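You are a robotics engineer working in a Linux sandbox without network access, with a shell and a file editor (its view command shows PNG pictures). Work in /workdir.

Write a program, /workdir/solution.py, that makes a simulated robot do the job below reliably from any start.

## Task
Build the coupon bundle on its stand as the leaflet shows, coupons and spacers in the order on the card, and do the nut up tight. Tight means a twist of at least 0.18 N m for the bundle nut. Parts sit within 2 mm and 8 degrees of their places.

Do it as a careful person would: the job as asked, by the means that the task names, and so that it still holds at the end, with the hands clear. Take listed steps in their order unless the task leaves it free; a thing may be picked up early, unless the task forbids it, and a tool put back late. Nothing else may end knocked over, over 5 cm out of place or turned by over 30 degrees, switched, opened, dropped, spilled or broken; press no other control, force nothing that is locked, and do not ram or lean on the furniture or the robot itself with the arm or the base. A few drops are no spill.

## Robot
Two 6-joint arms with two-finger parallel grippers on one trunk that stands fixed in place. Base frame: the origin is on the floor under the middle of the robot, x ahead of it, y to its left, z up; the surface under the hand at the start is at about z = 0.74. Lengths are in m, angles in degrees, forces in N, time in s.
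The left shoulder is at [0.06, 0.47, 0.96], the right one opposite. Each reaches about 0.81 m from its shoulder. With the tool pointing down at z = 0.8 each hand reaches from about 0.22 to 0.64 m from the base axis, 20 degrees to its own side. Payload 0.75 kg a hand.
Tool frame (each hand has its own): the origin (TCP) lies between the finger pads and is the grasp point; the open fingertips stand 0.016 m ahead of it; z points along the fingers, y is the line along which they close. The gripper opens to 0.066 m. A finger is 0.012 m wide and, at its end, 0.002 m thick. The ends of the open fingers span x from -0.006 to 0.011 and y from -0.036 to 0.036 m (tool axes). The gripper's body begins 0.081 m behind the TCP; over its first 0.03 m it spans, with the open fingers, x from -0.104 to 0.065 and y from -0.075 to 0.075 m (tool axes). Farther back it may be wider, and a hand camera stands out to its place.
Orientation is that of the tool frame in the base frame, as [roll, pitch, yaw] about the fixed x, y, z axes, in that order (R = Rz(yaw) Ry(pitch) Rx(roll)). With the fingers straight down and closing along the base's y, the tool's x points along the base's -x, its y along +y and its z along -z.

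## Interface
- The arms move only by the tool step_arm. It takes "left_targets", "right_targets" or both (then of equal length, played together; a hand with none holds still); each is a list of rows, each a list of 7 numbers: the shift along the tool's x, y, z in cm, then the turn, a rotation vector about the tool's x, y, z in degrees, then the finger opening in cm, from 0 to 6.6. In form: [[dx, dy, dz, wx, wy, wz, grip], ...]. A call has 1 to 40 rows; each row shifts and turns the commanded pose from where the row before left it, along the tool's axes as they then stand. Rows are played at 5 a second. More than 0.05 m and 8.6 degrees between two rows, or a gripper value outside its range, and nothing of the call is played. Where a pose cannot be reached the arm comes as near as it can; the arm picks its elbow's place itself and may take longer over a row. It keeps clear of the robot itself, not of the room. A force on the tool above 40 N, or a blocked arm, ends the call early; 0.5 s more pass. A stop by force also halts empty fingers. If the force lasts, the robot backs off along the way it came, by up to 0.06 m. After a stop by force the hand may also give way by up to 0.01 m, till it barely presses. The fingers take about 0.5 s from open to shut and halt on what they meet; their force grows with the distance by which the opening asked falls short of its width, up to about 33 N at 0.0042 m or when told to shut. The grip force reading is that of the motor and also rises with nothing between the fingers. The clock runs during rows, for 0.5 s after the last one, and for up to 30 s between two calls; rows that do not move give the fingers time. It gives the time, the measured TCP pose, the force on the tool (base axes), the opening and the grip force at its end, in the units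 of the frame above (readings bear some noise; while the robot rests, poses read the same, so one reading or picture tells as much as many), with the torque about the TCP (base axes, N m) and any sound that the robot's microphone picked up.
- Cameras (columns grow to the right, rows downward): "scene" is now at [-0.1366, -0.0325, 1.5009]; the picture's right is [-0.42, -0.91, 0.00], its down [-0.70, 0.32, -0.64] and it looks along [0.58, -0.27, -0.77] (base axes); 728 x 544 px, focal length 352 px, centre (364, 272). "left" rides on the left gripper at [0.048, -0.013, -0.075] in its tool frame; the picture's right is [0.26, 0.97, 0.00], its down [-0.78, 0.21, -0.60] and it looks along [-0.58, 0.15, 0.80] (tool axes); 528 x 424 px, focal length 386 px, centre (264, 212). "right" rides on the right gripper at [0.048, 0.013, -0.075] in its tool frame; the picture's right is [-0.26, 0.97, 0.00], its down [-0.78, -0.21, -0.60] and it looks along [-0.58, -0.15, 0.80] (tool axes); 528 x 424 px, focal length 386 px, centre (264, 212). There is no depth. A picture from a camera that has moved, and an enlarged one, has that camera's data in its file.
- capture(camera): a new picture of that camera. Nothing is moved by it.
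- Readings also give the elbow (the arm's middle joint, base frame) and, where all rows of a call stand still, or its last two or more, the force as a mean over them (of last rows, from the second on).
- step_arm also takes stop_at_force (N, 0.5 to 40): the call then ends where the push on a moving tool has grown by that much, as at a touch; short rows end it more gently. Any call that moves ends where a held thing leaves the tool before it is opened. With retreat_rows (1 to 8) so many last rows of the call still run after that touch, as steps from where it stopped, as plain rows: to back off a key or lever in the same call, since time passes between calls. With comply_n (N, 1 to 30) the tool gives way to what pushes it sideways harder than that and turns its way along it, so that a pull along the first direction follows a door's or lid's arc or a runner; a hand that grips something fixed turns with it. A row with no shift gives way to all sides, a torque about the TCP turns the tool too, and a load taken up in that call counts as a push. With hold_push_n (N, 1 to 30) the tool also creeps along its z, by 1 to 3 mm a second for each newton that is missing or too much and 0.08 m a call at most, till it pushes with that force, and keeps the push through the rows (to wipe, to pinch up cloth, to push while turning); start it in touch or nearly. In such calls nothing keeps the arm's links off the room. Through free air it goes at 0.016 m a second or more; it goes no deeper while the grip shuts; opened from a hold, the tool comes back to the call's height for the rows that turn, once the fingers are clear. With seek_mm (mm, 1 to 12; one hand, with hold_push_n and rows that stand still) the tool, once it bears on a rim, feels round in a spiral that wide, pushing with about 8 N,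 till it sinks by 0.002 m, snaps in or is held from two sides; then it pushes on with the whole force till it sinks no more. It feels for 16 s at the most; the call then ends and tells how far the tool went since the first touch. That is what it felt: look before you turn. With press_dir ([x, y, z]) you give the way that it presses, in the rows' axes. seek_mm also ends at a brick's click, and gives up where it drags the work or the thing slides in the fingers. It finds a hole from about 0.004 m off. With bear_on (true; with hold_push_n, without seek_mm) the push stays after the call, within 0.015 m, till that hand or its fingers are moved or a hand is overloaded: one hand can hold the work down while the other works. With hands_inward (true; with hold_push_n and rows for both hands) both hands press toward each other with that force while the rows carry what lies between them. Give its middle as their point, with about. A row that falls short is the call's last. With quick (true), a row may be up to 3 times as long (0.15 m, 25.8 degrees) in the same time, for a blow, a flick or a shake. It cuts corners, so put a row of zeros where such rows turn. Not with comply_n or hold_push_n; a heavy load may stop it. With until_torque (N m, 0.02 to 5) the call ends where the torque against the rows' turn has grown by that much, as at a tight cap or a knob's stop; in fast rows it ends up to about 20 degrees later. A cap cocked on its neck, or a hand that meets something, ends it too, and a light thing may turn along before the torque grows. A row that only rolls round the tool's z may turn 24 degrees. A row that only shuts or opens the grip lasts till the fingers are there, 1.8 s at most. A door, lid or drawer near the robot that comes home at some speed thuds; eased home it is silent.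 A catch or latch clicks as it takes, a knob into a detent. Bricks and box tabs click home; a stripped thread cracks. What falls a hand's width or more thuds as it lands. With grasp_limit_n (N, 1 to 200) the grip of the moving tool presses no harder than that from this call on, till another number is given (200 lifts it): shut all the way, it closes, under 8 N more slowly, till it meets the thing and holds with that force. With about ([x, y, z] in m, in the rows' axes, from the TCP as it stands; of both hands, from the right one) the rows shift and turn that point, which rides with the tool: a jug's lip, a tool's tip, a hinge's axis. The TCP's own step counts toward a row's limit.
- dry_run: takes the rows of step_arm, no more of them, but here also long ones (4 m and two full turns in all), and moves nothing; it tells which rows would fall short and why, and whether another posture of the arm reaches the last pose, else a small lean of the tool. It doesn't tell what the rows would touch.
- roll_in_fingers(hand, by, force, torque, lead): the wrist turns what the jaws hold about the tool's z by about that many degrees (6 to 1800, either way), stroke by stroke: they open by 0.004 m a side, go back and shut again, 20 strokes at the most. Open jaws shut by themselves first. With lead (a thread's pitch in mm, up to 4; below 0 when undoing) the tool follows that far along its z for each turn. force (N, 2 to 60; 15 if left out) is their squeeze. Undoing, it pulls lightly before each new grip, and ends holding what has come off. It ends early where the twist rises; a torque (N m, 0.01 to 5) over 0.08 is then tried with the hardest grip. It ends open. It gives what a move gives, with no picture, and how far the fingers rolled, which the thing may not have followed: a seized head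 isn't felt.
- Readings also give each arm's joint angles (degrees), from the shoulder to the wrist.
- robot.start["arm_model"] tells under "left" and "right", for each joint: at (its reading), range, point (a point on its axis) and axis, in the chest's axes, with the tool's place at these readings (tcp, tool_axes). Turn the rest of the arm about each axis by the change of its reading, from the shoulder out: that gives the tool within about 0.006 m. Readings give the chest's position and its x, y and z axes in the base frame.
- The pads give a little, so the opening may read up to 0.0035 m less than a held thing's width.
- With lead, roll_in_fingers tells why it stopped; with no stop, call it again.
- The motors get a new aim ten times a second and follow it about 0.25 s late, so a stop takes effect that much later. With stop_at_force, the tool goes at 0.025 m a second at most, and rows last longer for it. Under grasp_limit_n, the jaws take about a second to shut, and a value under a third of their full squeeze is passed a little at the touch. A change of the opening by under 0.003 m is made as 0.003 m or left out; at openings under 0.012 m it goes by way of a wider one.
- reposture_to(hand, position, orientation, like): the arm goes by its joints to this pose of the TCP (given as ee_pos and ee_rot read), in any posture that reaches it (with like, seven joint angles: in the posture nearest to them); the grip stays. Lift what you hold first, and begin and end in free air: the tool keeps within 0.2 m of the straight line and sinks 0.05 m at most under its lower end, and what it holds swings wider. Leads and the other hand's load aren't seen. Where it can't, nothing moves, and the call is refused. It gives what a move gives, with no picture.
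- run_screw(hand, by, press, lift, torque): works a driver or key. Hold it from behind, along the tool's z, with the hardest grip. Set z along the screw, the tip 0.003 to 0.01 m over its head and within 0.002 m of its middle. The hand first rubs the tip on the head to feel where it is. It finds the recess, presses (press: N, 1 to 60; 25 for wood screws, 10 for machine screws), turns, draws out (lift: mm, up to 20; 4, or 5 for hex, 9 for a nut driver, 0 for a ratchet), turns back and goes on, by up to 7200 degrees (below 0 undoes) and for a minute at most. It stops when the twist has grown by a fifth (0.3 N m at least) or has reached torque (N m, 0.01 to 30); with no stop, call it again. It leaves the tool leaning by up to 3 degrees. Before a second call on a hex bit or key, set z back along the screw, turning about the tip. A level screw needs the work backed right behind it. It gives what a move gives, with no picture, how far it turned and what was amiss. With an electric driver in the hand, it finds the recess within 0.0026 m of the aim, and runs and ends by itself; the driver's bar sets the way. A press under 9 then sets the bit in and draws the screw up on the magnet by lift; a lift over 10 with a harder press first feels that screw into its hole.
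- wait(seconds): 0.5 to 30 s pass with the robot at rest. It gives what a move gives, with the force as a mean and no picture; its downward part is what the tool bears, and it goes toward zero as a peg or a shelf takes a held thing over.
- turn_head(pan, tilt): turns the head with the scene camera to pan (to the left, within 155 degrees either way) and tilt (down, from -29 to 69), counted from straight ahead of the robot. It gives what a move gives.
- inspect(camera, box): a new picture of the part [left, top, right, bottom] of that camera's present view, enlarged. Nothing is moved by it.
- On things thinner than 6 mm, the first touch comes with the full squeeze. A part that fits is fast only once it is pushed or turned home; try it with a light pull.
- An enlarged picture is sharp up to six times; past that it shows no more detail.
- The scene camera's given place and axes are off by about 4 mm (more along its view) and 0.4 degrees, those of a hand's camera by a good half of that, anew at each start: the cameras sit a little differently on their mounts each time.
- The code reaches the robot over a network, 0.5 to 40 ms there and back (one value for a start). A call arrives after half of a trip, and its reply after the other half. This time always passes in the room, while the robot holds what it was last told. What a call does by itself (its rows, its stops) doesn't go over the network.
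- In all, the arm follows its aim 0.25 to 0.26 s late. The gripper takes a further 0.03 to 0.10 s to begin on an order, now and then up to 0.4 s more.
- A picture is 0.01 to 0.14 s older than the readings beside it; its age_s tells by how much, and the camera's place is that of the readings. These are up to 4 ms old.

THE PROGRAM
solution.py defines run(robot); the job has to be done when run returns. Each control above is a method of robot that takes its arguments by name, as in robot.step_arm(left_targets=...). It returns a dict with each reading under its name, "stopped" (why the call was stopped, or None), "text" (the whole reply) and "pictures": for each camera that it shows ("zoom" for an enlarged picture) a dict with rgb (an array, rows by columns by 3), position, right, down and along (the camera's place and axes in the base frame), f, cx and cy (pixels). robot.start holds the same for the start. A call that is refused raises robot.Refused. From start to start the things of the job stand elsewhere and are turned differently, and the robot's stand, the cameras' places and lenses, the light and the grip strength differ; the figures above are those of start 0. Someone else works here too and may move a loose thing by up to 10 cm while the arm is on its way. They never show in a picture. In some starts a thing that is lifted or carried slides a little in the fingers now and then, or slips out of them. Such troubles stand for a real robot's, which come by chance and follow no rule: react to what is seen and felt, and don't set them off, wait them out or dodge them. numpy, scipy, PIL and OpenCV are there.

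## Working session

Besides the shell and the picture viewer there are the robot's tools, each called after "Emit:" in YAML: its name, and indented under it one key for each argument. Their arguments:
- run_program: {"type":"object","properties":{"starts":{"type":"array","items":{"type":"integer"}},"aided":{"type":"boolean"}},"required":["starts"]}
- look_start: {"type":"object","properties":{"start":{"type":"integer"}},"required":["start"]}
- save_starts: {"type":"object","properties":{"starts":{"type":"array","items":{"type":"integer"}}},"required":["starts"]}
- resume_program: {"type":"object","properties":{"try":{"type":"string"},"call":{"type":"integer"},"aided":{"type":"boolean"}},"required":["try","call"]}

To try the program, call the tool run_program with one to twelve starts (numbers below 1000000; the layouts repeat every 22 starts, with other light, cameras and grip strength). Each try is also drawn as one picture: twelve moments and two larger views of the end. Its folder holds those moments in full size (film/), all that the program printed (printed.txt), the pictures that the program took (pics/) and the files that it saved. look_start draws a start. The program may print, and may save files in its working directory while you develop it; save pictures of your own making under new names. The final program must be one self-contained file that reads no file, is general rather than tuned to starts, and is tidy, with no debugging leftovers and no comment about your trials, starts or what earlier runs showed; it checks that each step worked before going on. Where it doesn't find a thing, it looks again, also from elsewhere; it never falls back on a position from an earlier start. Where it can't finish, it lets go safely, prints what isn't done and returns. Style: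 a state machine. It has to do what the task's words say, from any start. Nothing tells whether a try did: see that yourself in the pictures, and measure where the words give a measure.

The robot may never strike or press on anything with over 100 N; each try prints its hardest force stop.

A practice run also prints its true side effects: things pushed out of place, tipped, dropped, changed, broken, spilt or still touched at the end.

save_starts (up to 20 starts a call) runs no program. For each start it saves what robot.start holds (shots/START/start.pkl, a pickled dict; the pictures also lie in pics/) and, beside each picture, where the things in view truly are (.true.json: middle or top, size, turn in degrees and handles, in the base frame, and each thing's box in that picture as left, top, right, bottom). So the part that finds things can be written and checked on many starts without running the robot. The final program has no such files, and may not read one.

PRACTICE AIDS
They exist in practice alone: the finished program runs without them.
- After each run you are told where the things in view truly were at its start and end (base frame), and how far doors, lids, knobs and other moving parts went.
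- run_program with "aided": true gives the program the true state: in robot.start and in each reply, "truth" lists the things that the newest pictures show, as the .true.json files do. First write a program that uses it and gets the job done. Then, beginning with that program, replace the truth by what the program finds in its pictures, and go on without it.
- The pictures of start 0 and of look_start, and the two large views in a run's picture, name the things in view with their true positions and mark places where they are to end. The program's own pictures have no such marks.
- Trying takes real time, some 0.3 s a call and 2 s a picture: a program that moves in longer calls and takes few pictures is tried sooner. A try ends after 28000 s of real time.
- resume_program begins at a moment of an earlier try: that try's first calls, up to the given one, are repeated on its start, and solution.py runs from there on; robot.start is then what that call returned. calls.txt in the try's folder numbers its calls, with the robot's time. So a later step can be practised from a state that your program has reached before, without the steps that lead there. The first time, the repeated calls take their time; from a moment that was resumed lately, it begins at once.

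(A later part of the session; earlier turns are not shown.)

```bash
cd /workdir && cat src/f_arm.py src/e_chain.py src/g_plan.py
```

```text
class Setback(Exception):
    """A step did not work out."""


class Link:
    """The robot's controls, with the latest readings kept."""

    def __init__(self, robot):
        self.robot, self.readings = robot, robot.start

    def call(self, control, **arguments):
        try:
            reply = getattr(self.robot, control)(**arguments)
        except self.robot.Refused as refusal:
            raise Setback(f'{control} was refused: {refusal}') from refusal
        if 'left_ee_pos' in reply:
            self.readings = reply
        return reply

    def picture(self, camera, part=None):
        if part is None:
            return self.call('capture', camera=camera)['pictures'][camera]
        return self.call('inspect', camera=camera, box=part)['pictures']['zoom']


class Lead:
    """How far each soft joint has to be aimed past its goal: a sag and a friction, learnt while moving, and a load in kg."""

    def __init__(self):
        self.terms = np.radians([[0, 0.25], [-2.15, 1.45], [-2.15, 1.5], [0, 0.15], [0, 0.12], [0, 0.33]])
        self.covariance = np.array([np.diag(np.radians([s, s]) ** 2) for s in (0.1, 0.3, 0.4, 0.05, 0.05, 0.1)])
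        self.sense = np.zeros(6)
        self.weights = np.zeros((6, 2))
        self.load = 0.0

    def advance(self, step, levers):
        self.sense = np.clip(self.sense + step / np.radians(0.04), -1, 1)
        self.weights = levers[:, None] * np.c_[np.ones(6), self.sense]
        return (self.terms * self.weights).sum(1) + self.load * levers * np.radians([0, -4.2, -2.4, 0, 0, 0])

    def learn(self, shortfall, travelled):
        drift = np.radians(0.03 + 0.15 * min(travelled, 1)) * np.array([0.5, 2.5, 3, 0.5, 0.5, 0.5])
        for joint in np.nonzero(np.abs(self.sense) == 1)[0]:
            weights, covariance = self.weights[joint], self.covariance[joint] + np.diag([1, 0.3]) * drift[joint] ** 2
            noise = np.radians([0.08, 0.08, 0.15, 0.2, 0.2, 0.2][joint])
            gain = covariance @ weights / (weights @ covariance @ weights + noise ** 2)
            self.terms[joint] += gain * np.clip(shortfall[joint], -0.012, 0.012)
            self.covariance[joint] = covariance - np.outer(gain, weights @ covariance)
        self.terms[:, 1] = self.terms[:, 1].clip(0, None)


class Arm:
    """One arm with its gripper and camera. Poses are true ones, corrected for the joints' offsets."""

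    def __init__(self, link, side):
        start = link.readings
        self.link, self.side = link, side
        self.chain = Chain(start['arm_model'][side], np.array(start['chest position']))
        self.offsets, self.lead = np.zeros(6), Lead()
        self.mount = inv(self.read_pose) @ camera_pose(start['pictures'][side])
        self.lens = View(start['pictures'][side], self.mount)
        self.command, self.in_step = self.read_pose, False
        self.opening = WIDE
        self.sightings = []
        self.rest = shift(0.24, np.sign(self.chain.shoulder[1]) * 0.55, 1.05) @ DOWN

    def reading(self, name):
        return self.link.readings[f'{self.side}_{name}']

    @property
    def read_pose(self):
        return pose(Rotation.from_euler('xyz', self.reading('ee_rot'), degrees=True).as_matrix(), self.reading('ee_pos'))

    @property
    def joints(self):
        return self.chain.solve(self.read_pose, np.radians(self.reading('joint angles'))[MOVING_JOINTS]) + self.offsets

    @property
    def pose(self):
        return self.chain.forward(self.joints)[0]

    @property
    def width(self):
        return self.reading('gripper_width')

    def posture(self, goal):
        return self.chain.posture(goal)

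    def distance(self, frame):
        return norm(frame[:2, 3] - self.chain.shoulder[:2])

    def bearing(self, frame):
        return np.degrees(np.arctan2(*(frame[:2, 3] - self.chain.shoulder[:2])[::-1]))

    # ------------------------------------------------ moving

    def levers(self, joints):
        """The load on each joint: the hand's level distance for shoulder and elbow, else one."""
        frame, slopes = self.chain.forward(joints)
        heights = (slopes[:3].T + np.cross(slopes[3:].T, frame[:3, :3] @ (0.6 * self.chain.wrist)))[:, 2]
        return np.r_[1, np.abs(heights[1:3]), 1, 1, 1]

    def rows_to(self, aim):
        step = difference(aim, self.command)
        count = int(max(norm(step[:3]) / 0.048, norm(step[3:]) / np.radians(8.4))) + 1
        rows = []
        for _ in range(count):
            shifted, turned = (step / count).reshape(2, 3) @ self.command[:3, :3]
            rows.append([*(100 * shifted), *np.degrees(turned), 100 * self.opening])
            self.command = moved(self.command, step / count)
        return rows

    def play(self, rows):
        for first in range(0, len(rows), 40):
            reply = self.link.call('step_arm', **{f'{self.side}_targets': np.array(rows[first:first + 40]).tolist()})
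            if reply['stopped']:
                self.lose_step()
                raise Setback(f'the {self.side} arm stopped: {reply["stopped"]}')

    def still(self, count):
        return [[0, 0, 0, 0, 0, 0, 100 * self.opening]] * count

    def lose_step(self):
        """Notes that the commanded pose is now known only roughly."""
        joints = self.joints
        self.command = self.chain.forward(joints - self.offsets + self.lead.advance(0, self.levers(joints)))[0]
        self.in_step = False

    def regain_step(self):
        """Sets the commanded pose anew. The hand has to be in free air."""
        if not self.in_step:
            angles = Rotation.from_matrix(self.command[:3, :3]).as_euler('xyz', degrees=True)
            self.link.call('reposture_to', hand=self.side, position=self.command[:3, 3].tolist(), orientation=angles.tolist(),
                           like=list(self.reading('joint angles')))
            self.in_step = True

    def follow(self, frames, free=True):
        """Goes through these poses, one a row. Only moves in free air teach about the joints."""
        start = joints = self.joints
        rows = []
        for frame in frames:
            before, joints = joints, self.chain.solve(frame, joints)
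            lead = self.lead.advance(joints - before, self.levers(joints))
            rows += self.rows_to(self.chain.forward(joints - self.offsets + lead)[0])
        self.play(rows + self.still(1))
        if free and not self.lead.load:
            self.lead.learn(joints - self.joints, np.abs(joints - start).max())

    def trace(self, corners, speed, free=True):
        """Goes through some poses from the present one, with a soft start and end."""
        corners = [self.pose] + list(corners)
        steps = [difference(after, before) for before, after in zip(corners, corners[1:])]
        ends = np.cumsum([0] + [max(norm(step[:3]) / speed, norm(step[3:]) / np.radians(36), 1e-6) for step in steps])
        ramp = min(3, int(ends[-1] * 5) + 1)
        paces = np.convolve(np.ones(int(ends[-1] * 5) + 1), np.ones(ramp))
        at = np.interp(np.cumsum(paces) / paces.sum() * ends[-1], ends, np.arange(len(ends)))
        legs = np.minimum(at.astype(int), len(steps) - 1)
        self.follow([moved(corners[leg], steps[leg] * (share - leg)) for leg, share in zip(legs, at)], free)

    def line(self, goal, speed=0.08, free=True):
        self.trace([goal], speed, free)

    def settle(self, goal, tolerance, point=(0, 0, 0), tries=5):
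        """Corrects the hand till a point that rides with it is within a (level, upright) tolerance."""
        for attempt in itertools.count():
            error = apply(goal, point) - apply(self.pose, point)
            done = norm(error[:2]) < tolerance[0] and abs(error[2]) < tolerance[1]
            if done or attempt == tries:
                return done
            self.line(goal)

    def travel(self, goal, obstacles, load=None, speed=0.2):
        """Goes to a pose over whatever is in the way, with the held (shape, pose in the tool) if any."""
        self.regain_step()
        start, first, last = self.pose, self.joints, self.posture(goal)
        if last is None:
            raise Setback(f'a pose is out of the {self.side} arm\'s reach')
        bodies = [(gripper(round(self.width / MM)), np.eye(4))] + ([load] if load else [])
        shares = np.linspace(0, 1, int(max(apart(goal, start) / 0.03, np.abs(last - first).max() / 0.2)) + 2)
        frames = []
        for share in shares:
            rotation = self.chain.forward(first + share * (last - first))[0][:3, :3]
            frame = pose(rotation, start[:3, 3] + share * (goal - start)[:3, 3])
            while frame[2, 3] < 1.05 and min(clearance(shape, frame @ held, obstacles) for shape, held in bodies) < 0.02:
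                frame = shift(0, 0, 0.01) @ frame
            frames.append(frame)
        heights = np.array([frame[2, 3] for frame in frames])
        for before, after in itertools.combinations(range(len(frames)), 2):
            heights[before:after + 1] = np.maximum(heights[before:after + 1], np.linspace(heights[before], heights[after], after + 1 - before))
        frames = [self.within_reach(shift(0, 0, z - frame[2, 3]) @ frame) for frame, z in zip(frames, heights)]
        self.trace(frames + [goal], speed)

    def arc(self, start, goal):
        """Poses between two of the same lean, along which the joints turn evenly."""
        first, last = self.posture(start), self.posture(goal)
        frames = []
        for share in np.linspace(0, 1, int(np.abs(last - first).max() / 0.15) + 2):
            frame = self.chain.forward(first + share * (last - first))[0]
            rotation = turn('z', yaw_of(frame @ inv(start))) @ pose(start[:3, :3])
            wrist = apply(frame, self.chain.wrist)
            wrist[2] = apply(start + share * (goal - start), self.chain.wrist)[2]
            frames.append(shift(wrist) @ rotation @ shift(-self.chain.wrist))
        return frames

    def raised(self, frame, height):
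        """A pose lifted by the elbow alone, which spares the shoulder."""
        joints = self.chain.solve(frame, self.posture(self.within_reach(frame, 0.58)))
        wrist = lambda bend: apply(self.chain.forward(joints - bend * np.eye(6)[2])[0], self.chain.wrist)
        return shift(wrist(0.1 * height / (wrist(0.1) - wrist(0))[2]) - wrist(0)) @ frame

    def within_reach(self, frame, reach=0.59):
        outward = apply(frame, self.chain.wrist) - self.chain.shoulder
        return shift(-outward * max(1 - reach / norm(outward), 0)) @ frame

    def set_fingers(self, opening):
        self.opening = float(np.clip(opening, 0, WIDE))
        self.play(self.still(2))

    # ------------------------------------------------ looking

    def look(self, points=None, blockers=()):
        """A view from the hand's camera, enlarged to the given points if any."""
        tool = self.pose
        part = None if points is None else window(self.lens, apply(inv(tool), points))
        hand = Shape(gripper(round(self.width / MM)).solids[:2], 2.0)
        return View(self.link.picture(self.side, part), tool @ self.mount, [(hand, tool), *blockers])

    def calibrate_camera(self):
        """Finds the camera's true place on the gripper from the fingertips that it sees."""
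        view, shape = View(self.link.picture(self.side), self.mount), fingertips(self.width)
        guesses = [shift(-view.eye / norm(view.eye) * depth * MM) for depth in range(-9, 12, 3)]
        fit = locate(view, shape, guesses, 0.008, (6, 6, 8, 0.3, 0.3, 0.3), 5)
        if fit.score > 0.62:
            self.mount = inv(fit.pose) @ self.mount
            self.lens.camera, self.lens.eye = self.mount, self.mount[:3, 3]
        return fit.score > 0.62

    def calibrate_joints(self, places):
        """Finds the offsets with which all sightings show the stand upright and still at each of its places."""
        def poses(values):
            return [moved(place, np.array([x, y, 0, 0, 0, yaw])) for place, (x, y, yaw) in zip(places, values[6:].reshape(-1, 3))]

        def misfits(values):
            stands, middle = poses(values), shift(0, 0, 0.06)
            errors = [difference(self.chain.forward(joints + values[:6])[0] @ seen @ middle, stands[place] @ middle)
                      for joints, seen, place in self.sightings]
            doubts = np.r_[np.radians([0.6, 0.5, 1.0, 2.0, 3.0, 3.0]), np.tile([0.008, 0.008, 0.1], len(places))]
            return np.r_[np.ravel(errors / np.repeat([0.7 * MM, np.radians(0.35)], 3)), values / doubts]

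        values = np.r_[self.offsets, np.zeros(3 * len(places))]
        for loss in ('soft_l1', 'cauchy'):
            values = least_squares(misfits, values, loss=loss, f_scale=2.5, x_scale=0.01).x
        self.offsets = values[:6]
        return poses(values)[-1]


# ---------------------------------------------------------------- arms

MOVING_JOINTS = [0, 1, 3, 4, 5, 6]
DOWN = turn('y', 180)
WIDE = 0.066


class Chain:
    """An arm's six moving joints, as the robot describes them at the start."""

    def __init__(self, model, chest):
        column = lambda name: np.array(model[name], float)[MOVING_JOINTS]
        self.at, self.limits, self.points = np.radians(column('at')), np.radians(column('range')), column('point') + chest
        self.axes = column('axis') / norm(column('axis'), axis=1)[:, None]
        self.skews = np.array([np.cross(np.eye(3), axis) for axis in self.axes])
        self.tool = pose(Rotation.from_matrix(np.transpose(model['tool_axes'])).as_matrix(), np.add(model['tcp'], chest))
        self.shoulder = self.points[1]
        self.wrist = apply(inv(self.tool), self.points[4])

    def forward(self, joints):
        """The tool's pose and its derivative by the joints."""
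        angles = (joints - self.at)[:, None, None]
        rotations = np.eye(3) + np.sin(angles) * self.skews + (1 - np.cos(angles)) * self.skews @ self.skews
        frame, axes, points = np.eye(4), [], []
        for rotation, axis, point in zip(rotations, self.axes, self.points):
            axes.append(frame[:3, :3] @ axis)
            points.append(apply(frame, point))
            frame = frame @ pose(rotation, point - rotation @ point)
        frame = frame @ self.tool
        return frame, np.hstack([np.cross(axes, frame[:3, 3] - np.array(points)), axes]).T

    def solve(self, goal, joints):
        for _ in range(25):
            frame, slopes = self.forward(joints)
            error = difference(goal, frame)
            if np.abs(error).max() < 1e-6:
                break
            step = np.linalg.solve(slopes.T @ slopes + 1e-6 * np.eye(6), slopes.T @ error)
            joints = joints + step * min(1, 0.4 / np.abs(step).max())
        return joints

    def posture(self, goal):
        """The joints for a pose, elbow up and well within their ranges, or None."""
        outward = apply(goal, self.wrist) - self.shoulder
        if not 0.2 < norm(outward) < 0.592:
            return None
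        sense, bearing = self.axes[0, 2], np.degrees(np.arctan2(outward[1], outward[0]))
        waist, roll = np.radians([sense * bearing, sense * wrap(bearing - yaw_of(goal @ DOWN))])
        joints = self.solve(goal, np.array([waist, 0.4, 1.2, 0, 1.4, roll]))
        joints[5] = wrap(joints[5], 2 * np.pi)
        within = (np.abs(joints - self.limits.mean(1)) < np.ptp(self.limits, axis=1) / 2 - [0.15, 0.03, 0.15, 0.15, 0.15, 0.15]).all()
        found = np.abs(difference(goal, self.forward(joints)[0])).max() < 1e-4
        return joints if found and within and joints[2] > 0.25 and joints[4] > 0.2 else None


# ---------------------------------------------------------------- places and grasps

CARRY_HEIGHT = 0.04


class Layout:
    """Where the things on the table are."""

    def __init__(self):
        self.stand, self.back = None, None
        self.stack, self.parts, self.trays = [], [], []

    @property
    def bundle(self):
        return loaded_stand(tuple(part.shape for part in self.stack))

    @property
    def stack_height(self):
        return FOOT + sum(part.shape.height for part in self.stack)

    def slide(self, offset):
        """Moves all but the stand by a level offset, by which the head's camera has been found wrong."""
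        for frame in [part.pose for part in self.parts] + [frame for _, frame in self.trays]:
            frame[:2, 3] += offset
        self.back += offset

    def obstacles(self, but=None):
        """All that rises above the table and the trays."""
        things = [(part.shape, part.pose) for part in self.parts if part is not but] + [(PLINTH, shift(0, 0, TABLE))]
        return things if but is STAND or self.stand is None else things + [(self.bundle, self.stand)]

    def has_room(self, tool, opening, margin, but):
        """Whether the gripper keeps a margin from all but one thing. It may come right down on table and trays."""
        hand = gripper(round(opening / MM))
        x, y, z = apply(tool, hand.skeleton).T
        return (z.min() > TABLE - 2 * MM
                and (x < np.interp(y, self.back[:, 1], self.back[:, 0]) + 0.1 * (z - TABLE) - margin).all()
                and clearance(hand, shift(0, 0, margin) @ tool, self.trays) > margin - 0.1 * MM
                and clearance(hand, tool, self.obstacles(but)) > margin)

    def is_free(self, shape, frame, margin, but):
        return clearance(shape, frame, self.obstacles(but) + self.trays) > margin and not tray_under(self.trays, frame)


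class Grasp:
    """A way to hold a thing: which of its like poses is gripped, the tool's pose on that, and where it is put down."""

    def __init__(self, arm, twin, grip, opening, cost, goal=None):
        self.arm, self.twin, self.grip, self.opening, self.cost, self.goal = arm, twin, grip, opening, cost, goal

    def tool(self, frame):
        return frame @ self.twin @ self.grip

    def outlook(self, frame):
        """The pose from which the thing is looked at before it is taken."""
        return self.tool(frame) @ shift(0.015, 0, -0.055)

    def has_room(self, layout, frame, margin, but):
        return layout.has_room(self.tool(frame), self.opening, margin, but) and layout.has_room(self.outlook(frame), WIDE, margin, but)


def grip_pose(lean, low):
    """The tool on a thing at the origin, closing along x and leaning toward -y, with its lowest corner at a height."""
    sine = np.sin(np.radians(lean))
    height = low + (5 - 3.6 * abs(sine)) * abs(sine) * MM
    return shift(0, 0, height) @ turn('z', 90) @ DOWN @ turn('y', -lean) @ shift(-(3.4 + 3.6 * sine) * MM, 0, -16 * MM)


def viewpoint(target, yaw, lean, height):
    """The tool's pose at a height above a point that lies in the middle of its camera's view."""
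    rotation = turn('z', yaw) @ DOWN @ turn('y', -lean)
    ray, camera = apply(rotation, (-0.48, 0, 0.88)), apply(rotation, (0.048, 0, -0.075))
    return shift(target + ray * (height + camera[2]) / ray[2] - camera) @ rotation


def stud_outlook(stand, tool):
    """The pose near a threading pose from which the stud's top shows beside the held part."""
    excess = max(-np.degrees(np.arcsin(tool[2, 0])) - 20, 0)
    return pose(tool[:3, :3], apply(stand, STAND.height * UP)) @ turn('y', excess) @ shift(-0.006, 0, -0.064)


def strain(arm, frames):
    """How awkward some poses are for an arm. It is infinite if one is out of reach."""
    worst = 0.0
    for frame in frames:
        joints = arm.posture(frame)
        if joints is None:
            return np.inf
        stretch = norm(apply(frame, arm.chain.wrist) - arm.chain.shoulder)
        worst = max(worst, 0.3 * joints[5] ** 2 + 0.5 * joints[3] ** 2 + 50 * max(stretch - 0.56, 0))
    return worst


class Planner:
    """Chooses grasps. A whim above zero shuffles the choice a little, so that a second attempt differs."""

    def __init__(self, arms, layout):
        self.arms, self.layout = arms, layout
        self.whim, self.dice = 0.0, np.random.default_rng(0)

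    def ranked(self, grasps, frame, but):
        """The grasps that are in reach and have room, the best first."""
        for grasp in grasps:
            grasp.cost += strain(grasp.arm, [grasp.tool(frame), grasp.outlook(frame)]) + self.whim * self.dice.random()
        tight = []
        for grasp in sorted((grasp for grasp in grasps if grasp.cost < np.inf), key=lambda grasp: grasp.cost):
            if grasp.has_room(self.layout, frame, 10 * MM, but):
                yield grasp
            else:
                tight.append(grasp)
        yield from (grasp for grasp in tight if grasp.has_room(self.layout, frame, 4 * MM, but))

    def grasps(self, part, arm, grip, cost):
        """One grip on each of a part's like poses."""
        sides = [np.eye(4)] + [shift(0, 0, part.shape.height) @ turn('x', 180)] * int(tilt_of(part.pose) > 60)
        opening = min(np.ptp(apply(inv(grip), part.shape.corners)[:, 1]) + 14 * MM, WIDE)
        return [Grasp(arm, side @ turn('z', yaw), grip, opening, cost) for side in sides for yaw in range(0, 360, 15 if part.round else 180)]

    @staticmethod
    def depth(part):
        """How high above a part's underside the fingers should end."""
        if part.round:
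            return 4 * MM if part.shape is NUT or tilt_of(part.pose) > 10 else MM
        return -3 * MM if part.pose[2, 3] > TABLE + RIBS - 4 * MM else 0.3 * MM

    def threading(self, part):
        """A grasp with which one arm can take a part and put it on the stud, or None."""
        stand, low = self.layout.stand, self.depth(part)
        if part.shape is NUT:
            grips = [(shift(0, 0, low) @ turn('z', 90) @ DOWN @ shift(0, 0, -16 * MM), 0)]
        elif part.shape is SPACER:
            grips = [(grip_pose(lean, low), lean / 12) for lean in (14, 20, 27, 34, 41, 47)]
        else:
            grips = [(grip_pose(lean, low), abs(lean - 10) / 12) for lean in (-20, -10, 0, 10, 20, 30, 40)]
        grasps = []
        for arm, (grip, cost) in itertools.product(self.arms, grips):
            tools = [stand @ shift(0, 0, z) @ grip for z in (0.13, max(self.layout.stack_height, 0.05))]
            cost += strain(arm, tools + [stud_outlook(stand, tools[0])])
            grasps += self.grasps(part, arm, grip, cost) if cost < np.inf else []
        return next(self.ranked(grasps, part.pose, part), None)

    def relay(self, part):
        """A grasp with which a part can be put down where a threading grasp gets at it, or None."""
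        grasps = []
        for arm, lean, across in itertools.product(self.arms, (-25, -10, 5, 20, 33, 45), (0,) if part.round else (0, 90)):
            grasps += self.grasps(part, arm, turn('z', across) @ grip_pose(lean, self.depth(part)), abs(lean - 10) / 12)
        spots = [upright(x, y, TABLE) for x in np.arange(0.27, 0.53, 0.04) for y in np.arange(-0.4, 0.41, 0.04)]
        spots.sort(key=lambda spot: apart(spot, part.pose) + apart(spot, self.layout.stand))
        spots = [spot for spot in spots if self.layout.is_free(END_PLATE, spot, 0.035, part) and apart(spot, self.layout.stand) > 0.15]
        for grasp in itertools.islice(self.ranked(grasps, part.pose, part), 5):
            near = [spot for spot in spots if 0.3 < grasp.arm.distance(spot) < 0.5]
            for spot, yaw in itertools.product(near[:9:2], (0, 45, -45, 90, -90)):
                goal = spot @ turn('z', grasp.arm.bearing(spot) + yaw - yaw_of(grasp.grip @ DOWN))
                tools = [shift(0, 0, z) @ goal @ grasp.grip for z in (4 * MM, 0.04)]
                if strain(grasp.arm, tools) < np.inf and self.layout.has_room(tools[0], grasp.opening, 10 * MM, part):
                    if self.threading(Thing(part.name, part.shape, goal)):
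                        grasp.goal = goal
                        return grasp
        return None

    def taking(self, part):
        """The best way to take a part and whether it is a sure one. The last resort disregards the trays."""
        grasp = self.threading(part) or self.relay(part)
        if grasp:
            return grasp, True
        rough = copy.copy(self)
        rough.layout = copy.copy(self.layout)
        rough.layout.trays = []
        return rough.threading(part), False

    def work_spots(self):
        """Free places for the stand between the two arms, the roomiest first."""
        spots = [upright(x, y, TABLE, -90) for x in (0.255, 0.27, 0.29, 0.31, 0.33) for y in np.arange(-0.06, 0.061, 0.02)]
        room = lambda spot: min([apart(part.pose, spot) for part in self.layout.parts] + [0.15])
        spots.sort(key=lambda spot: 0.5 * abs(spot[1, 3]) + 0.3 * abs(spot[0, 3] - 0.3) - room(spot))
        return [spot for spot in spots if self.layout.is_free(STAND, spot, 0.015, STAND)]

    def handover_spots(self, arm):
        """Free places near the other arm to which an arm can swing the stand, the nearest to it first."""
        other, waist = self.arms[self.arms[0] is arm], shift(arm.chain.shoulder)
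        spots = [waist @ turn('z', angle) @ inv(waist) @ self.layout.stand for angle in range(-90, 91, 2)]
        spots = [spot for spot in spots if spot[0, 3] > 0.25 and other.distance(spot) < 0.51]
        return [spot for spot in sorted(spots, key=other.distance) if self.layout.is_free(STAND, spot, 0.015, STAND)]

    def can_carry(self, grasp, spot):
        """Whether a grasp gets the stand to a spot. Far out, the shoulder holds its weight but cannot raise it."""
        arm, stand = grasp.arm, self.layout.stand
        first, last = (arm.raised(grasp.tool(frame), CARRY_HEIGHT) if strain(arm, [grasp.tool(frame)]) < np.inf else frame for frame in (stand, spot))
        if strain(arm, [first, last, grasp.outlook(spot)]) > 5:
            return False
        if arm.distance(stand) > 0.5 and arm.posture(last)[1] < arm.posture(first)[1] - 0.01:
            return False
        return all(self.layout.has_room(frame, 30 * MM, 10 * MM, STAND) for frame in arm.arc(first, last)[::2] + [grasp.tool(spot)])

    def carrying(self):
        """A grasp on the stud that brings the stand to a work spot, or else within the other arm's easy reach."""
        grasps = [Grasp(arm, turn('z', yaw), grip_pose(lean, 0.103), 26 * MM, lean / 12)
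                  for arm, lean, yaw in itertools.product(self.arms, (0, 12, 22, 30, 38, 45), range(0, 360, 15))]
        grasps = list(itertools.islice(self.ranked(grasps, self.layout.stand, STAND), 40))
        for spots in ({arm: self.work_spots()[:4] for arm in self.arms}, {arm: self.handover_spots(arm)[:3] for arm in self.arms}):
            for grasp in grasps:
                grasp.goal = next((spot for spot in spots[grasp.arm] if self.can_carry(grasp, spot)), None)
                if grasp.goal is not None:
                    return grasp
        return None
```

```bash
cd /workdir && cat src/c_vision.py src/d_survey.py
```

```text
# ---------------------------------------------------------------- fitting shapes to pictures

class View:
    """A picture, with its camera's pose and the (shape, pose) pairs known to stand in the way."""

    def __init__(self, picture, camera=None, blockers=()):
        if camera is None:
            camera = camera_pose(picture)
        self.camera, self.eye, self.blockers = camera, camera[:3, 3], list(blockers)
        self.focal, self.centre = picture['f'], np.array([picture['cx'], picture['cy']]) - 0.5
        self.rgb = np.asarray(picture['rgb'])
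        self.size = np.array(self.rgb.shape[1::-1])
        self.image = cv2.GaussianBlur(np.log(self.rgb.astype(np.float32) + 12), (0, 0), 0.7)
        self.edge_maps = None

    def within(self, frame):
        """The same view in the axes of another frame."""
        view, back = copy.copy(self), inv(frame)
        view.camera, view.eye = back @ self.camera, apply(back, self.eye)
        view.blockers = [(shape, back @ place) for shape, place in self.blockers]
        return view

    def local(self, points):
        return (np.asarray(points) - self.eye) @ self.camera[:3, :3]

    def pixels(self, points):
        local = self.local(points)
        return self.centre + self.focal * local[..., :2] / np.maximum(local[..., 2:], MM)

    def at_height(self, pixels, z):
        flat = (np.asarray(pixels) - self.centre) / self.focal
        rays = flat @ self.camera[:3, :2].T + self.camera[:3, 2]
        return self.eye + rays * (z - self.eye[2]) / rays[..., 2:]

    def scale(self, point):
        """Pixels per metre at a point."""
        return self.focal / max(self.local(point)[2], MM)

    def inside(self, pixels, border=3):
        return ((pixels > border) & (pixels < self.size - 1 - border)).all(-1)

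    def free(self, points):
        free = np.ones(len(points), bool)
        for shape, frame in self.blockers:
            back = inv(frame)
            free &= ~shape.hides(apply(back, points), apply(back, self.eye), 0.5 * MM)
        return free

    def sample(self, pixels):
        grid = pixels.reshape(len(pixels), -1, 2).astype(np.float32)
        values = cv2.remap(self.image, grid, None, cv2.INTER_LINEAR, borderMode=cv2.BORDER_REPLICATE)
        return values.reshape(*pixels.shape[:-1], 3)

    def edges(self, shape, frame):
        """The shape's visible edge points in space and in the picture, with their normals there."""
        points, directions = shape.edges(apply(inv(frame), self.eye))
        points = apply(frame, points)
        pixels = self.pixels(points)
        tangents = self.pixels(points + 0.1 * MM * directions @ frame[:3, :3].T) - pixels
        normals = tangents[:, ::-1] * [-1, 1] / (norm(tangents, axis=1)[:, None] + 1e-9)
        seen = self.inside(pixels) & self.free(points)
        return points[seen], pixels[seen], normals[seen]

    def match(self, pixels, normals, reach):
        """How far along its normal the likeliest edge lies from each pixel, and how clear it is."""
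        steps = np.arange(-reach - 1, reach + 1.01, 0.5)
        tangents = normals[:, ::-1] * [-1, 1]
        across = pixels[:, None] + steps[:, None] * normals[:, None]
        profile = np.mean([self.sample(across + k * tangents[:, None]) for k in (-2, -1, 0, 1, 2)], axis=0)
        slope, steps = norm(profile[:, 2:] - profile[:, :-2], axis=2), steps[2:-2]
        before, here, after = slope[:, :-2], slope[:, 1:-1], slope[:, 2:]
        merit = ((here >= after) & (here > before)) * here / (here + 0.06) * np.exp(-0.5 * (steps / reach) ** 2)
        rows, best = np.arange(len(pixels)), merit.argmax(1)
        before, here, after = before[rows, best], here[rows, best], after[rows, best]
        offsets = steps[best] + 0.25 * (before - after) / np.minimum(before - 2 * here + after, -1e-6)
        return offsets.clip(-reach - 1, reach + 1), (merit.max(1) > 0) * here ** 2 / (here ** 2 + 0.04 ** 2)

    def edge_map(self, sector):
        """How clearly an edge of one of 12 directions passes near each pixel, at half size."""
        if self.edge_maps is None:
            dx, dy = (cv2.Sobel(self.image, -1, k, 1 - k, scale=1 / 8) for k in (1, 0))
            slopes = [norm(dx * np.cos(a) + dy * np.sin(a), axis=2) for a in np.arange(12) * np.pi / 12]
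            self.edge_maps = []
            for k in range(12):
                clear = np.maximum(slopes[k] - 2 * slopes[k - 6], 0) / (slopes[k] + 0.025)
                spread = cv2.dilate(clear.astype(np.float32), np.ones((3, 3)))
                self.edge_maps.append(cv2.GaussianBlur(spread, (0, 0), 0.8)[::2, ::2])
        return self.edge_maps[sector]


def camera_pose(picture):
    axes = np.array([picture['right'], picture['down'], picture['along']]).T
    return pose(Rotation.from_matrix(axes).as_matrix(), picture['position'])


class Fit:
    """A shape's pose, the share of its edges that the pictures bear out, and the pose's covariance."""

    def __init__(self, frame, score=0.0, count=0, covariance=None):
        self.pose, self.score, self.count, self.covariance = frame, score, count, covariance


def refine(views, shape, start, spread, reaches=(5, 3, 2, 1.5, 1.5), prior=None):
    """Fits a pose to the edges near it. spread is its doubt beforehand: x, y, z in mm, turns in degrees."""
    stiffness = np.diag(1 / (np.array(spread) * np.repeat([MM, np.pi / 180], 3)) ** 2)
    prior, frame = start if prior is None else prior, start
    for reach in reaches:
        slopes, offsets, clearness = [], [], []
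        for view in views:
            points, pixels, normals = view.edges(shape, frame)
            if len(points) < 8:
                continue
            offset, clear = view.match(pixels, normals, reach)
            local = view.local(points)
            slope = np.c_[normals, -(normals * local[:, :2]).sum(1) / local[:, 2]] * view.focal / local[:, 2:]
            slope = slope @ view.camera[:3, :3].T
            slopes.append(np.c_[slope, np.cross(points - frame[:3, 3], slope)])
            offsets.append(offset)
            clearness.append(clear)
        if not slopes:
            return Fit(frame)
        slopes, offsets, clearness = np.vstack(slopes), np.concatenate(offsets), np.concatenate(clearness)
        step = np.zeros(6)
        for width in (reach, reach / 2, reach / 3, reach / 3):
            weights = clearness / (1 + ((offsets - slopes @ step) / width) ** 2) ** 2 / max(1.0, reach / 2) ** 2
            covariance = inv(slopes.T @ (slopes * weights[:, None]) + stiffness)
            step = covariance @ (slopes.T @ (weights * offsets) + stiffness @ difference(prior, frame))
        frame = moved(frame, step)
    score = np.mean(clearness * np.exp(-0.5 * ((offsets - slopes @ step) / 0.6) ** 2))
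    return Fit(frame, score, len(offsets), covariance)


def polish(views, shape, fit, spread, prior=None):
    """Tries the fit again from both sides of the direction in which it is least sure."""
    units = np.repeat([1, shape.radius], 3)
    weak = np.linalg.eigh(fit.covariance * np.outer(units, units))[1][:, -1] / units
    points = views[0].edges(shape, fit.pose)[0]
    nudged = apply(moved(fit.pose, 1e-4 * weak) @ inv(fit.pose), points)
    weak *= 1e-4 / norm(views[0].pixels(nudged) - views[0].pixels(points), axis=1).max()
    prior = fit.pose if prior is None else prior
    tries = [refine(views, shape, moved(fit.pose, k * weak), spread, (3, 2, 1.5, 1.5), prior) for k in (-12, -8, -4, 4, 8, 12)]
    return max([fit] + tries, key=lambda entry: entry.score)


def search(view, shape, guesses, radius, most):
    """Slides each guessed pose over the picture by up to radius and gives the best places found."""
    found = []
    for guess in guesses:
        blockers, view.blockers = view.blockers, []
        _, pixels, normals = view.edges(shape, guess)
        view.blockers = blockers
        if len(pixels) < 8:
            continue
        reach = int(radius * view.scale(guess[:3, 3]) / 2) + 1
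        sectors = np.round(np.arctan2(normals[:, 1], normals[:, 0]) * 12 / np.pi).astype(int) % 12
        total = np.zeros((2 * reach + 1, 2 * reach + 1), np.float32)
        for (u, v), sector in zip(np.round(pixels / 2).astype(int), sectors):
            left, top = max(reach - u, 0), max(reach - v, 0)
            patch = view.edge_map(sector)[v - reach + top:v + reach + 1, u - reach + left:u + reach + 1]
            total[top:top + len(patch), left:left + patch.shape[1]] += patch
        rows, columns = np.nonzero(total == cv2.dilate(total, np.ones((7, 7))))
        for k in np.argsort(-total[rows, columns])[:most]:
            place = view.at_height(view.pixels(guess[:3, 3]) + 2 * (np.array([columns[k], rows[k]]) - reach), guess[2, 3])
            found.append((total[rows[k], columns[k]] / len(pixels), pose(guess[:3, :3], place)))
    return [frame for _, frame in sorted(found, key=lambda entry: -entry[0])[:most]]



def locate(view, shape, guesses, radius, spread, most=3):
    """The best fit within radius of any of the guessed poses."""
    fits = [refine([view], shape, frame, spread, (12, 8, 5, 3, 2, 1.5)) for frame in search(view, shape, guesses, radius, most)]
    best = max(fits, key=lambda fit: fit.score, default=Fit(guesses[0]))
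    return polish([view], shape, best, spread) if best.count else best


def window(view, points):
    """The box in a view's picture, of the picture's own proportions, that holds these points."""
    pixels = view.pixels(points).clip(0, view.size)
    half = view.size / 2 * np.clip((np.ptp(pixels, axis=0) / view.size).max(), 1 / 6, 1)
    middle = ((pixels.min(0) + pixels.max(0)) / 2).clip(half, view.size - half)
    return [int(round(value)) for value in np.r_[middle - half, middle + half]]


def surroundings(shape, frame, margin):
    """Points that enclose a shape with a margin."""
    return (apply(frame, shape.corners)[:, None] + margin * np.vstack([np.eye(3), -np.eye(3)])).reshape(-1, 3)


# ---------------------------------------------------------------- finding things on the table

# A tint is a colour's lightness, redness and yellowness, in logarithms and counted from the table's.
TINT = np.float32([[1 / 3, 1 / 3, 1 / 3], [1, -1, 0], [0.5, 0.5, -1]]).T
PLATE_TINTS = {'red': (-0.6, 0.89, 0.37), 'orange': (-0.49, 0.51, 0.63), 'brown': (-1.04, 0.28, 0.43), 'gold': (-0.27, 0.11, 0.72),
               'blue': (-0.73, -0.51, -0.88), 'black': (-1.41, -0.09, -0.25), 'silver': (0.13, -0.08, -0.21)}
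SPACER_TINTS = {'white': (0.37, -0.07, -0.17), 'gold': (-0.33, 0.11, 0.67), 'grey': (-0.44, -0.1, -0.24)}
STAND_TINT, BOARD_TINT, RACK_TINT, PAPER_TINT = (-0.12, -0.09, -0.2), (-0.84, -0.11, -0.25), (-0.3, -0.33, -0.15), (0.05, -0.05, -0.11)
RIBS = 14 * MM
FLAT = (8, 8, 0.5, 0.5, 0.5, 6)


def unlike(tints, tint, lightness=0.35):
    return norm((np.asarray(tints) - tint) * [lightness, 1, 1], axis=-1)


def likest(tint, table):
    return min(table, key=lambda name: unlike(tint, table[name]))


def morph(mask, *steps):
    """Grows (by a positive number of pixels) or shrinks a mask, step by step."""
    mask = mask.astype(np.uint8)
    for step in steps:
        disc = cv2.getStructuringElement(cv2.MORPH_ELLIPSE, (2 * abs(step) + 1,) * 2)
        mask = (cv2.dilate if step > 0 else cv2.erode)(mask, disc)
    return mask > 0


class Thing:
    """A loose part. A doubtful one was seen as a patch of colour, but its shape did not fit."""

    def __init__(self, name, shape, frame, doubtful=False):
        self.name, self.shape, self.pose, self.doubtful = name, shape, frame, doubtful
        self.examined = False

    @property
    def round(self):
        return self.shape in (SPACER, NUT)


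class Overview:
    """The table from straight above, a millimetre to a pixel, joined from views that share an eye."""

    CORNER, SIZE = np.array([0.18, -0.76]), (680, 1300)

    def __init__(self, views):
        self.views, self.eye = views, views[0].eye
        self.x, self.y = np.meshgrid(*(start + MM * np.arange(size) for start, size in zip(self.CORNER, self.SIZE)))
        image, margin = np.zeros((*self.x.shape, 3), np.float32), np.zeros(self.x.shape)
        for view in views:
            pixels = view.pixels(np.dstack([self.x, self.y, np.full(self.x.shape, TABLE)]))
            inner = np.minimum(pixels, view.size - 1 - pixels).min(-1)
            image[inner > margin] = view.sample(pixels)[inner > margin] @ TINT
            margin = np.maximum(margin, inner)
        image = cv2.GaussianBlur(image, (0, 0), 0.8)
        self.seen = morph((margin > 0) & ~self.covered(views[0].blockers), -4)
        self.ground = np.median(image[self.seen & (self.x < 0.62)], axis=0)
        bare = np.float32(self.seen & (unlike(image, self.ground, 0.1) < 0.08))[..., None]
        spread = lambda values: cv2.blur(cv2.blur(values, (81, 81)), (81, 81))
        self.tints = image - self.ground
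        self.level = spread(self.tints * bare) / (spread(bare)[..., None] + 0.01)
        self.tints -= self.level
        self.oddness = unlike(self.tints, 0, 0.1)
        self.beyond = self.surroundings()

    def surroundings(self):
        """What is off the table or stands along its back. A glass shows only as the ring round its bottom."""
        solid = np.uint8(morph((self.oddness > 0.085) | ~self.seen, 3, -2))
        for outline in cv2.findContours(solid, cv2.RETR_LIST, cv2.CHAIN_APPROX_SIMPLE)[0]:
            if 3000 < cv2.contourArea(outline) < 9000 and cv2.minEnclosingCircle(outline)[1] < 55:
                cv2.fillPoly(solid, [outline], 1)
        labels = cv2.connectedComponents(np.uint8(morph(solid, -11, 10)))[1]
        return np.isin(labels, np.r_[labels[0], labels[-1], labels[:, 0], labels[:, -70:].ravel()]) & (labels > 0)

    def cells(self, points):
        """Where points show in the overview."""
        rays = np.atleast_2d(points) - self.eye
        return np.int32(np.round(((self.eye + rays * (TABLE - self.eye[2]) / rays[:, 2:].clip(None, -MM))[:, :2] - self.CORNER) / MM))

    def covered(self, things):
        mask = np.zeros(self.x.shape, np.uint8)
        for shape, frame in things:
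            for solid in shape.solids:
                cv2.fillConvexPoly(mask, cv2.convexHull(self.cells(apply(frame, solid.corners))), 1)
        return mask > 0

    def view_of(self, point):
        return max(self.views, key=lambda view: np.minimum(view.pixels(point), view.size - view.pixels(point)).min())

    def patches(self, mask, areas, height):
        """The middle and yaw of each patch whose area (in mm) is in a range, taken as lying at a height, and its outline."""
        for outline in cv2.findContours(np.uint8(mask), cv2.RETR_EXTERNAL, cv2.CHAIN_APPROX_SIMPLE)[0]:
            if areas[0] < cv2.contourArea(outline) < areas[1]:
                middle, (length, width), yaw = cv2.minAreaRect(outline)
                ray = np.r_[self.CORNER + MM * np.array(middle), TABLE] - self.eye
                x, y, _ = self.eye + ray * (1 + height / ray[2])
                yield upright(x, y, TABLE, yaw + 90 * (width > length)), outline

    def tint_at(self, points):
        view, (column, row) = self.view_of(points.mean(0)), self.cells(points.mean(0))[0].clip(0, np.subtract(self.SIZE, 1))
        return np.median(view.sample(view.pixels(points)), axis=0) @ TINT - self.ground - self.level[row, column]

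    def back(self):
        """The line, as points (x, y), at which the things along the back of the table begin."""
        starts = np.where(self.beyond & self.seen & (self.x > 0.3), self.x, 1.0).min(1)
        return np.c_[minimum_filter1d(np.where(starts > 0.5, starts, 1.0), 21), self.y[:, 0]]

    def stand(self, shape):
        steel = morph((unlike(self.tints, STAND_TINT) < 0.1) & ~self.beyond, 4, -10, 6)
        fits = [locate(self.view_of(frame[:3, 3] + 0.05 * UP), shape, [frame @ turn('z', yaw) for yaw in range(0, 360, 12)], 0.025, FLAT, 6)
                for frame, _ in self.patches(steel, (1700, 9000), FOOT)]
        return max(fits, key=lambda fit: fit.score, default=Fit(None))

    def trays(self):
        dark = morph((unlike(self.tints, BOARD_TINT) < 0.1) & ~self.beyond, -15, 15)
        green = morph((unlike(self.tints, RACK_TINT, 0.1) < 0.12) & ~self.beyond, -1, 21, -20)
        return [(shape, frame) for shape, mask in ((BOARD, dark), (RACK, green))
                for frame, _ in self.patches(mask, (12000, 36000), shape.height / 2)]

    def plates(self, trays, hidden):
        for colour, tint in PLATE_TINTS.items():
            shape = END_PLATE if colour == 'red' else COUPON
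            mask = morph((unlike(self.tints, tint) < 0.14) & ~hidden, 2, -5, 3)
            for frame, _ in self.patches(mask, (600, 2400), RIBS):
                height = RIBS if tray_under(trays, frame) is RACK else floor_height(trays, frame)
                fit = locate(self.view_of(frame[:3, 3]), shape, [shift(0, 0, height) @ frame], 0.018, FLAT)
                yield Thing(plate_name(colour), shape, fit.pose if fit.score > 0.5 else shift(0, 0, height) @ frame, fit.score <= 0.5)

    def rings(self, trays, hidden):
        """The spacers and the nut, from the patches that nothing else explains."""
        plain = (self.oddness < 0.1) | hidden
        for shape, frame in trays:
            area = self.covered([(shape, frame)])
            usual = np.median(self.tints[area & ~hidden], axis=0) if (area & ~hidden).any() else np.zeros(3)
            alike = (unlike(self.tints, usual, 0) < 0.2) & ((shape is RACK) | (self.tints[..., 0] < usual[0] + 0.12))
            plain |= alike & morph(area, 10)
        for frame, outline in self.patches(morph(~plain, 5, -10, 5), (60, 1400), 0.006):
            shape = NUT if cv2.contourArea(outline) > 520 else SPACER
            guesses = [shift(0, 0, height) @ frame for height in {0, floor_height(trays, frame)}]
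            fit = locate(self.view_of(frame[:3, 3]), shape, guesses, 0.01, FLAT)
            if fit.score > 0.5:
                frame, tint = fit.pose, self.tint_at(apply(fit.pose, circle(5.8, shape.height / MM)))
            else:
                tints = self.tints[cv2.fillPoly(np.zeros(plain.shape, np.uint8), [outline], 1).astype(bool) & ~plain]
                tint = np.median(tints[tints[:, 0] >= np.percentile(tints[:, 0], 60)], axis=0)
            name = 'nut' if shape is NUT else f'{likest(tint, SPACER_TINTS)} spacer'
            yield Thing(name, shape, upright(*frame[:2, 3], TABLE + floor_height(trays, frame)), fit.score <= 0.5)

    def parts(self, trays, bundle):
        """All loose parts, given the trays and the stand as (shape, pose) pairs."""
        hidden = morph(self.beyond, 3) | morph(self.covered([bundle]), 3)
        plates = list(self.plates(trays, hidden))
        return plates + list(self.rings(trays, hidden | morph(self.covered([(plate.shape, plate.pose) for plate in plates]), 3)))


def tray_under(trays, frame):
    above = lambda shape, place: (np.abs(apply(inv(place), frame[:3, 3]))[:2] < shape.corners.max(0)[:2]).all()
    return next((shape for shape, place in trays if above(shape, place)), None)


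def floor_height(trays, frame):
    return tray_under(trays, frame).height if tray_under(trays, frame) else 0.0


def read_card(view):
    """The parts' names from the foot up, read from the swatches between the card's two red bars, or None."""
    tints = view.image @ TINT
    bars = []
    for outline in cv2.findContours(np.uint8(morph(tints[..., 1] > 0.78, -1, 1)), cv2.RETR_EXTERNAL, cv2.CHAIN_APPROX_NONE)[0]:
        middle, (length, width), angle = cv2.minAreaRect(outline)
        angle = np.radians(wrap(angle + 90 * (width > length), 180))
        if max(length, width) > max(2.5 * min(length, width), 20):
            bars.append((np.array(middle), max(length, width) * np.array([np.cos(angle), np.sin(angle)])))
    for (low, low_bar), (high, high_bar) in itertools.permutations(bars, 2):
        if not 3.2 * norm(low_bar) < low[1] - high[1] < 7 * norm(high_bar):
            continue
        share = np.linspace(0, 1, 15)[:, None]
        share = share / norm(high_bar) / (share / norm(high_bar) + (1 - share) / norm(low_bar))
        middles, across = low + share * (high - low), low_bar + share * (high_bar - low_bar)
        sample = lambda rows, *at: np.median([view.sample(middles[rows] + k * across[rows]) @ TINT for k in at], axis=0)
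        paper = np.repeat(sample(slice(1, None, 2), -0.45, -0.35, 0.35, 0.45), [3] + [2] * 6, axis=0)
        swatches = sample(slice(None), -0.06, 0, 0.06) - paper + PAPER_TINT
        tables = [SPACER_TINTS if row % 2 else PLATE_TINTS for row in range(15)]
        colours = [likest(tint, table) for tint, table in zip(swatches, tables)]
        if all(unlike(tint, table[colour]) < 0.36 for tint, table, colour in zip(swatches, tables, colours)):
            return [f'{colour} spacer' if row % 2 else plate_name(colour) for row, colour in enumerate(colours)]
    return None


def plate_name(colour):
    return 'red end plate' if colour == 'red' else f'{colour} coupon'
```

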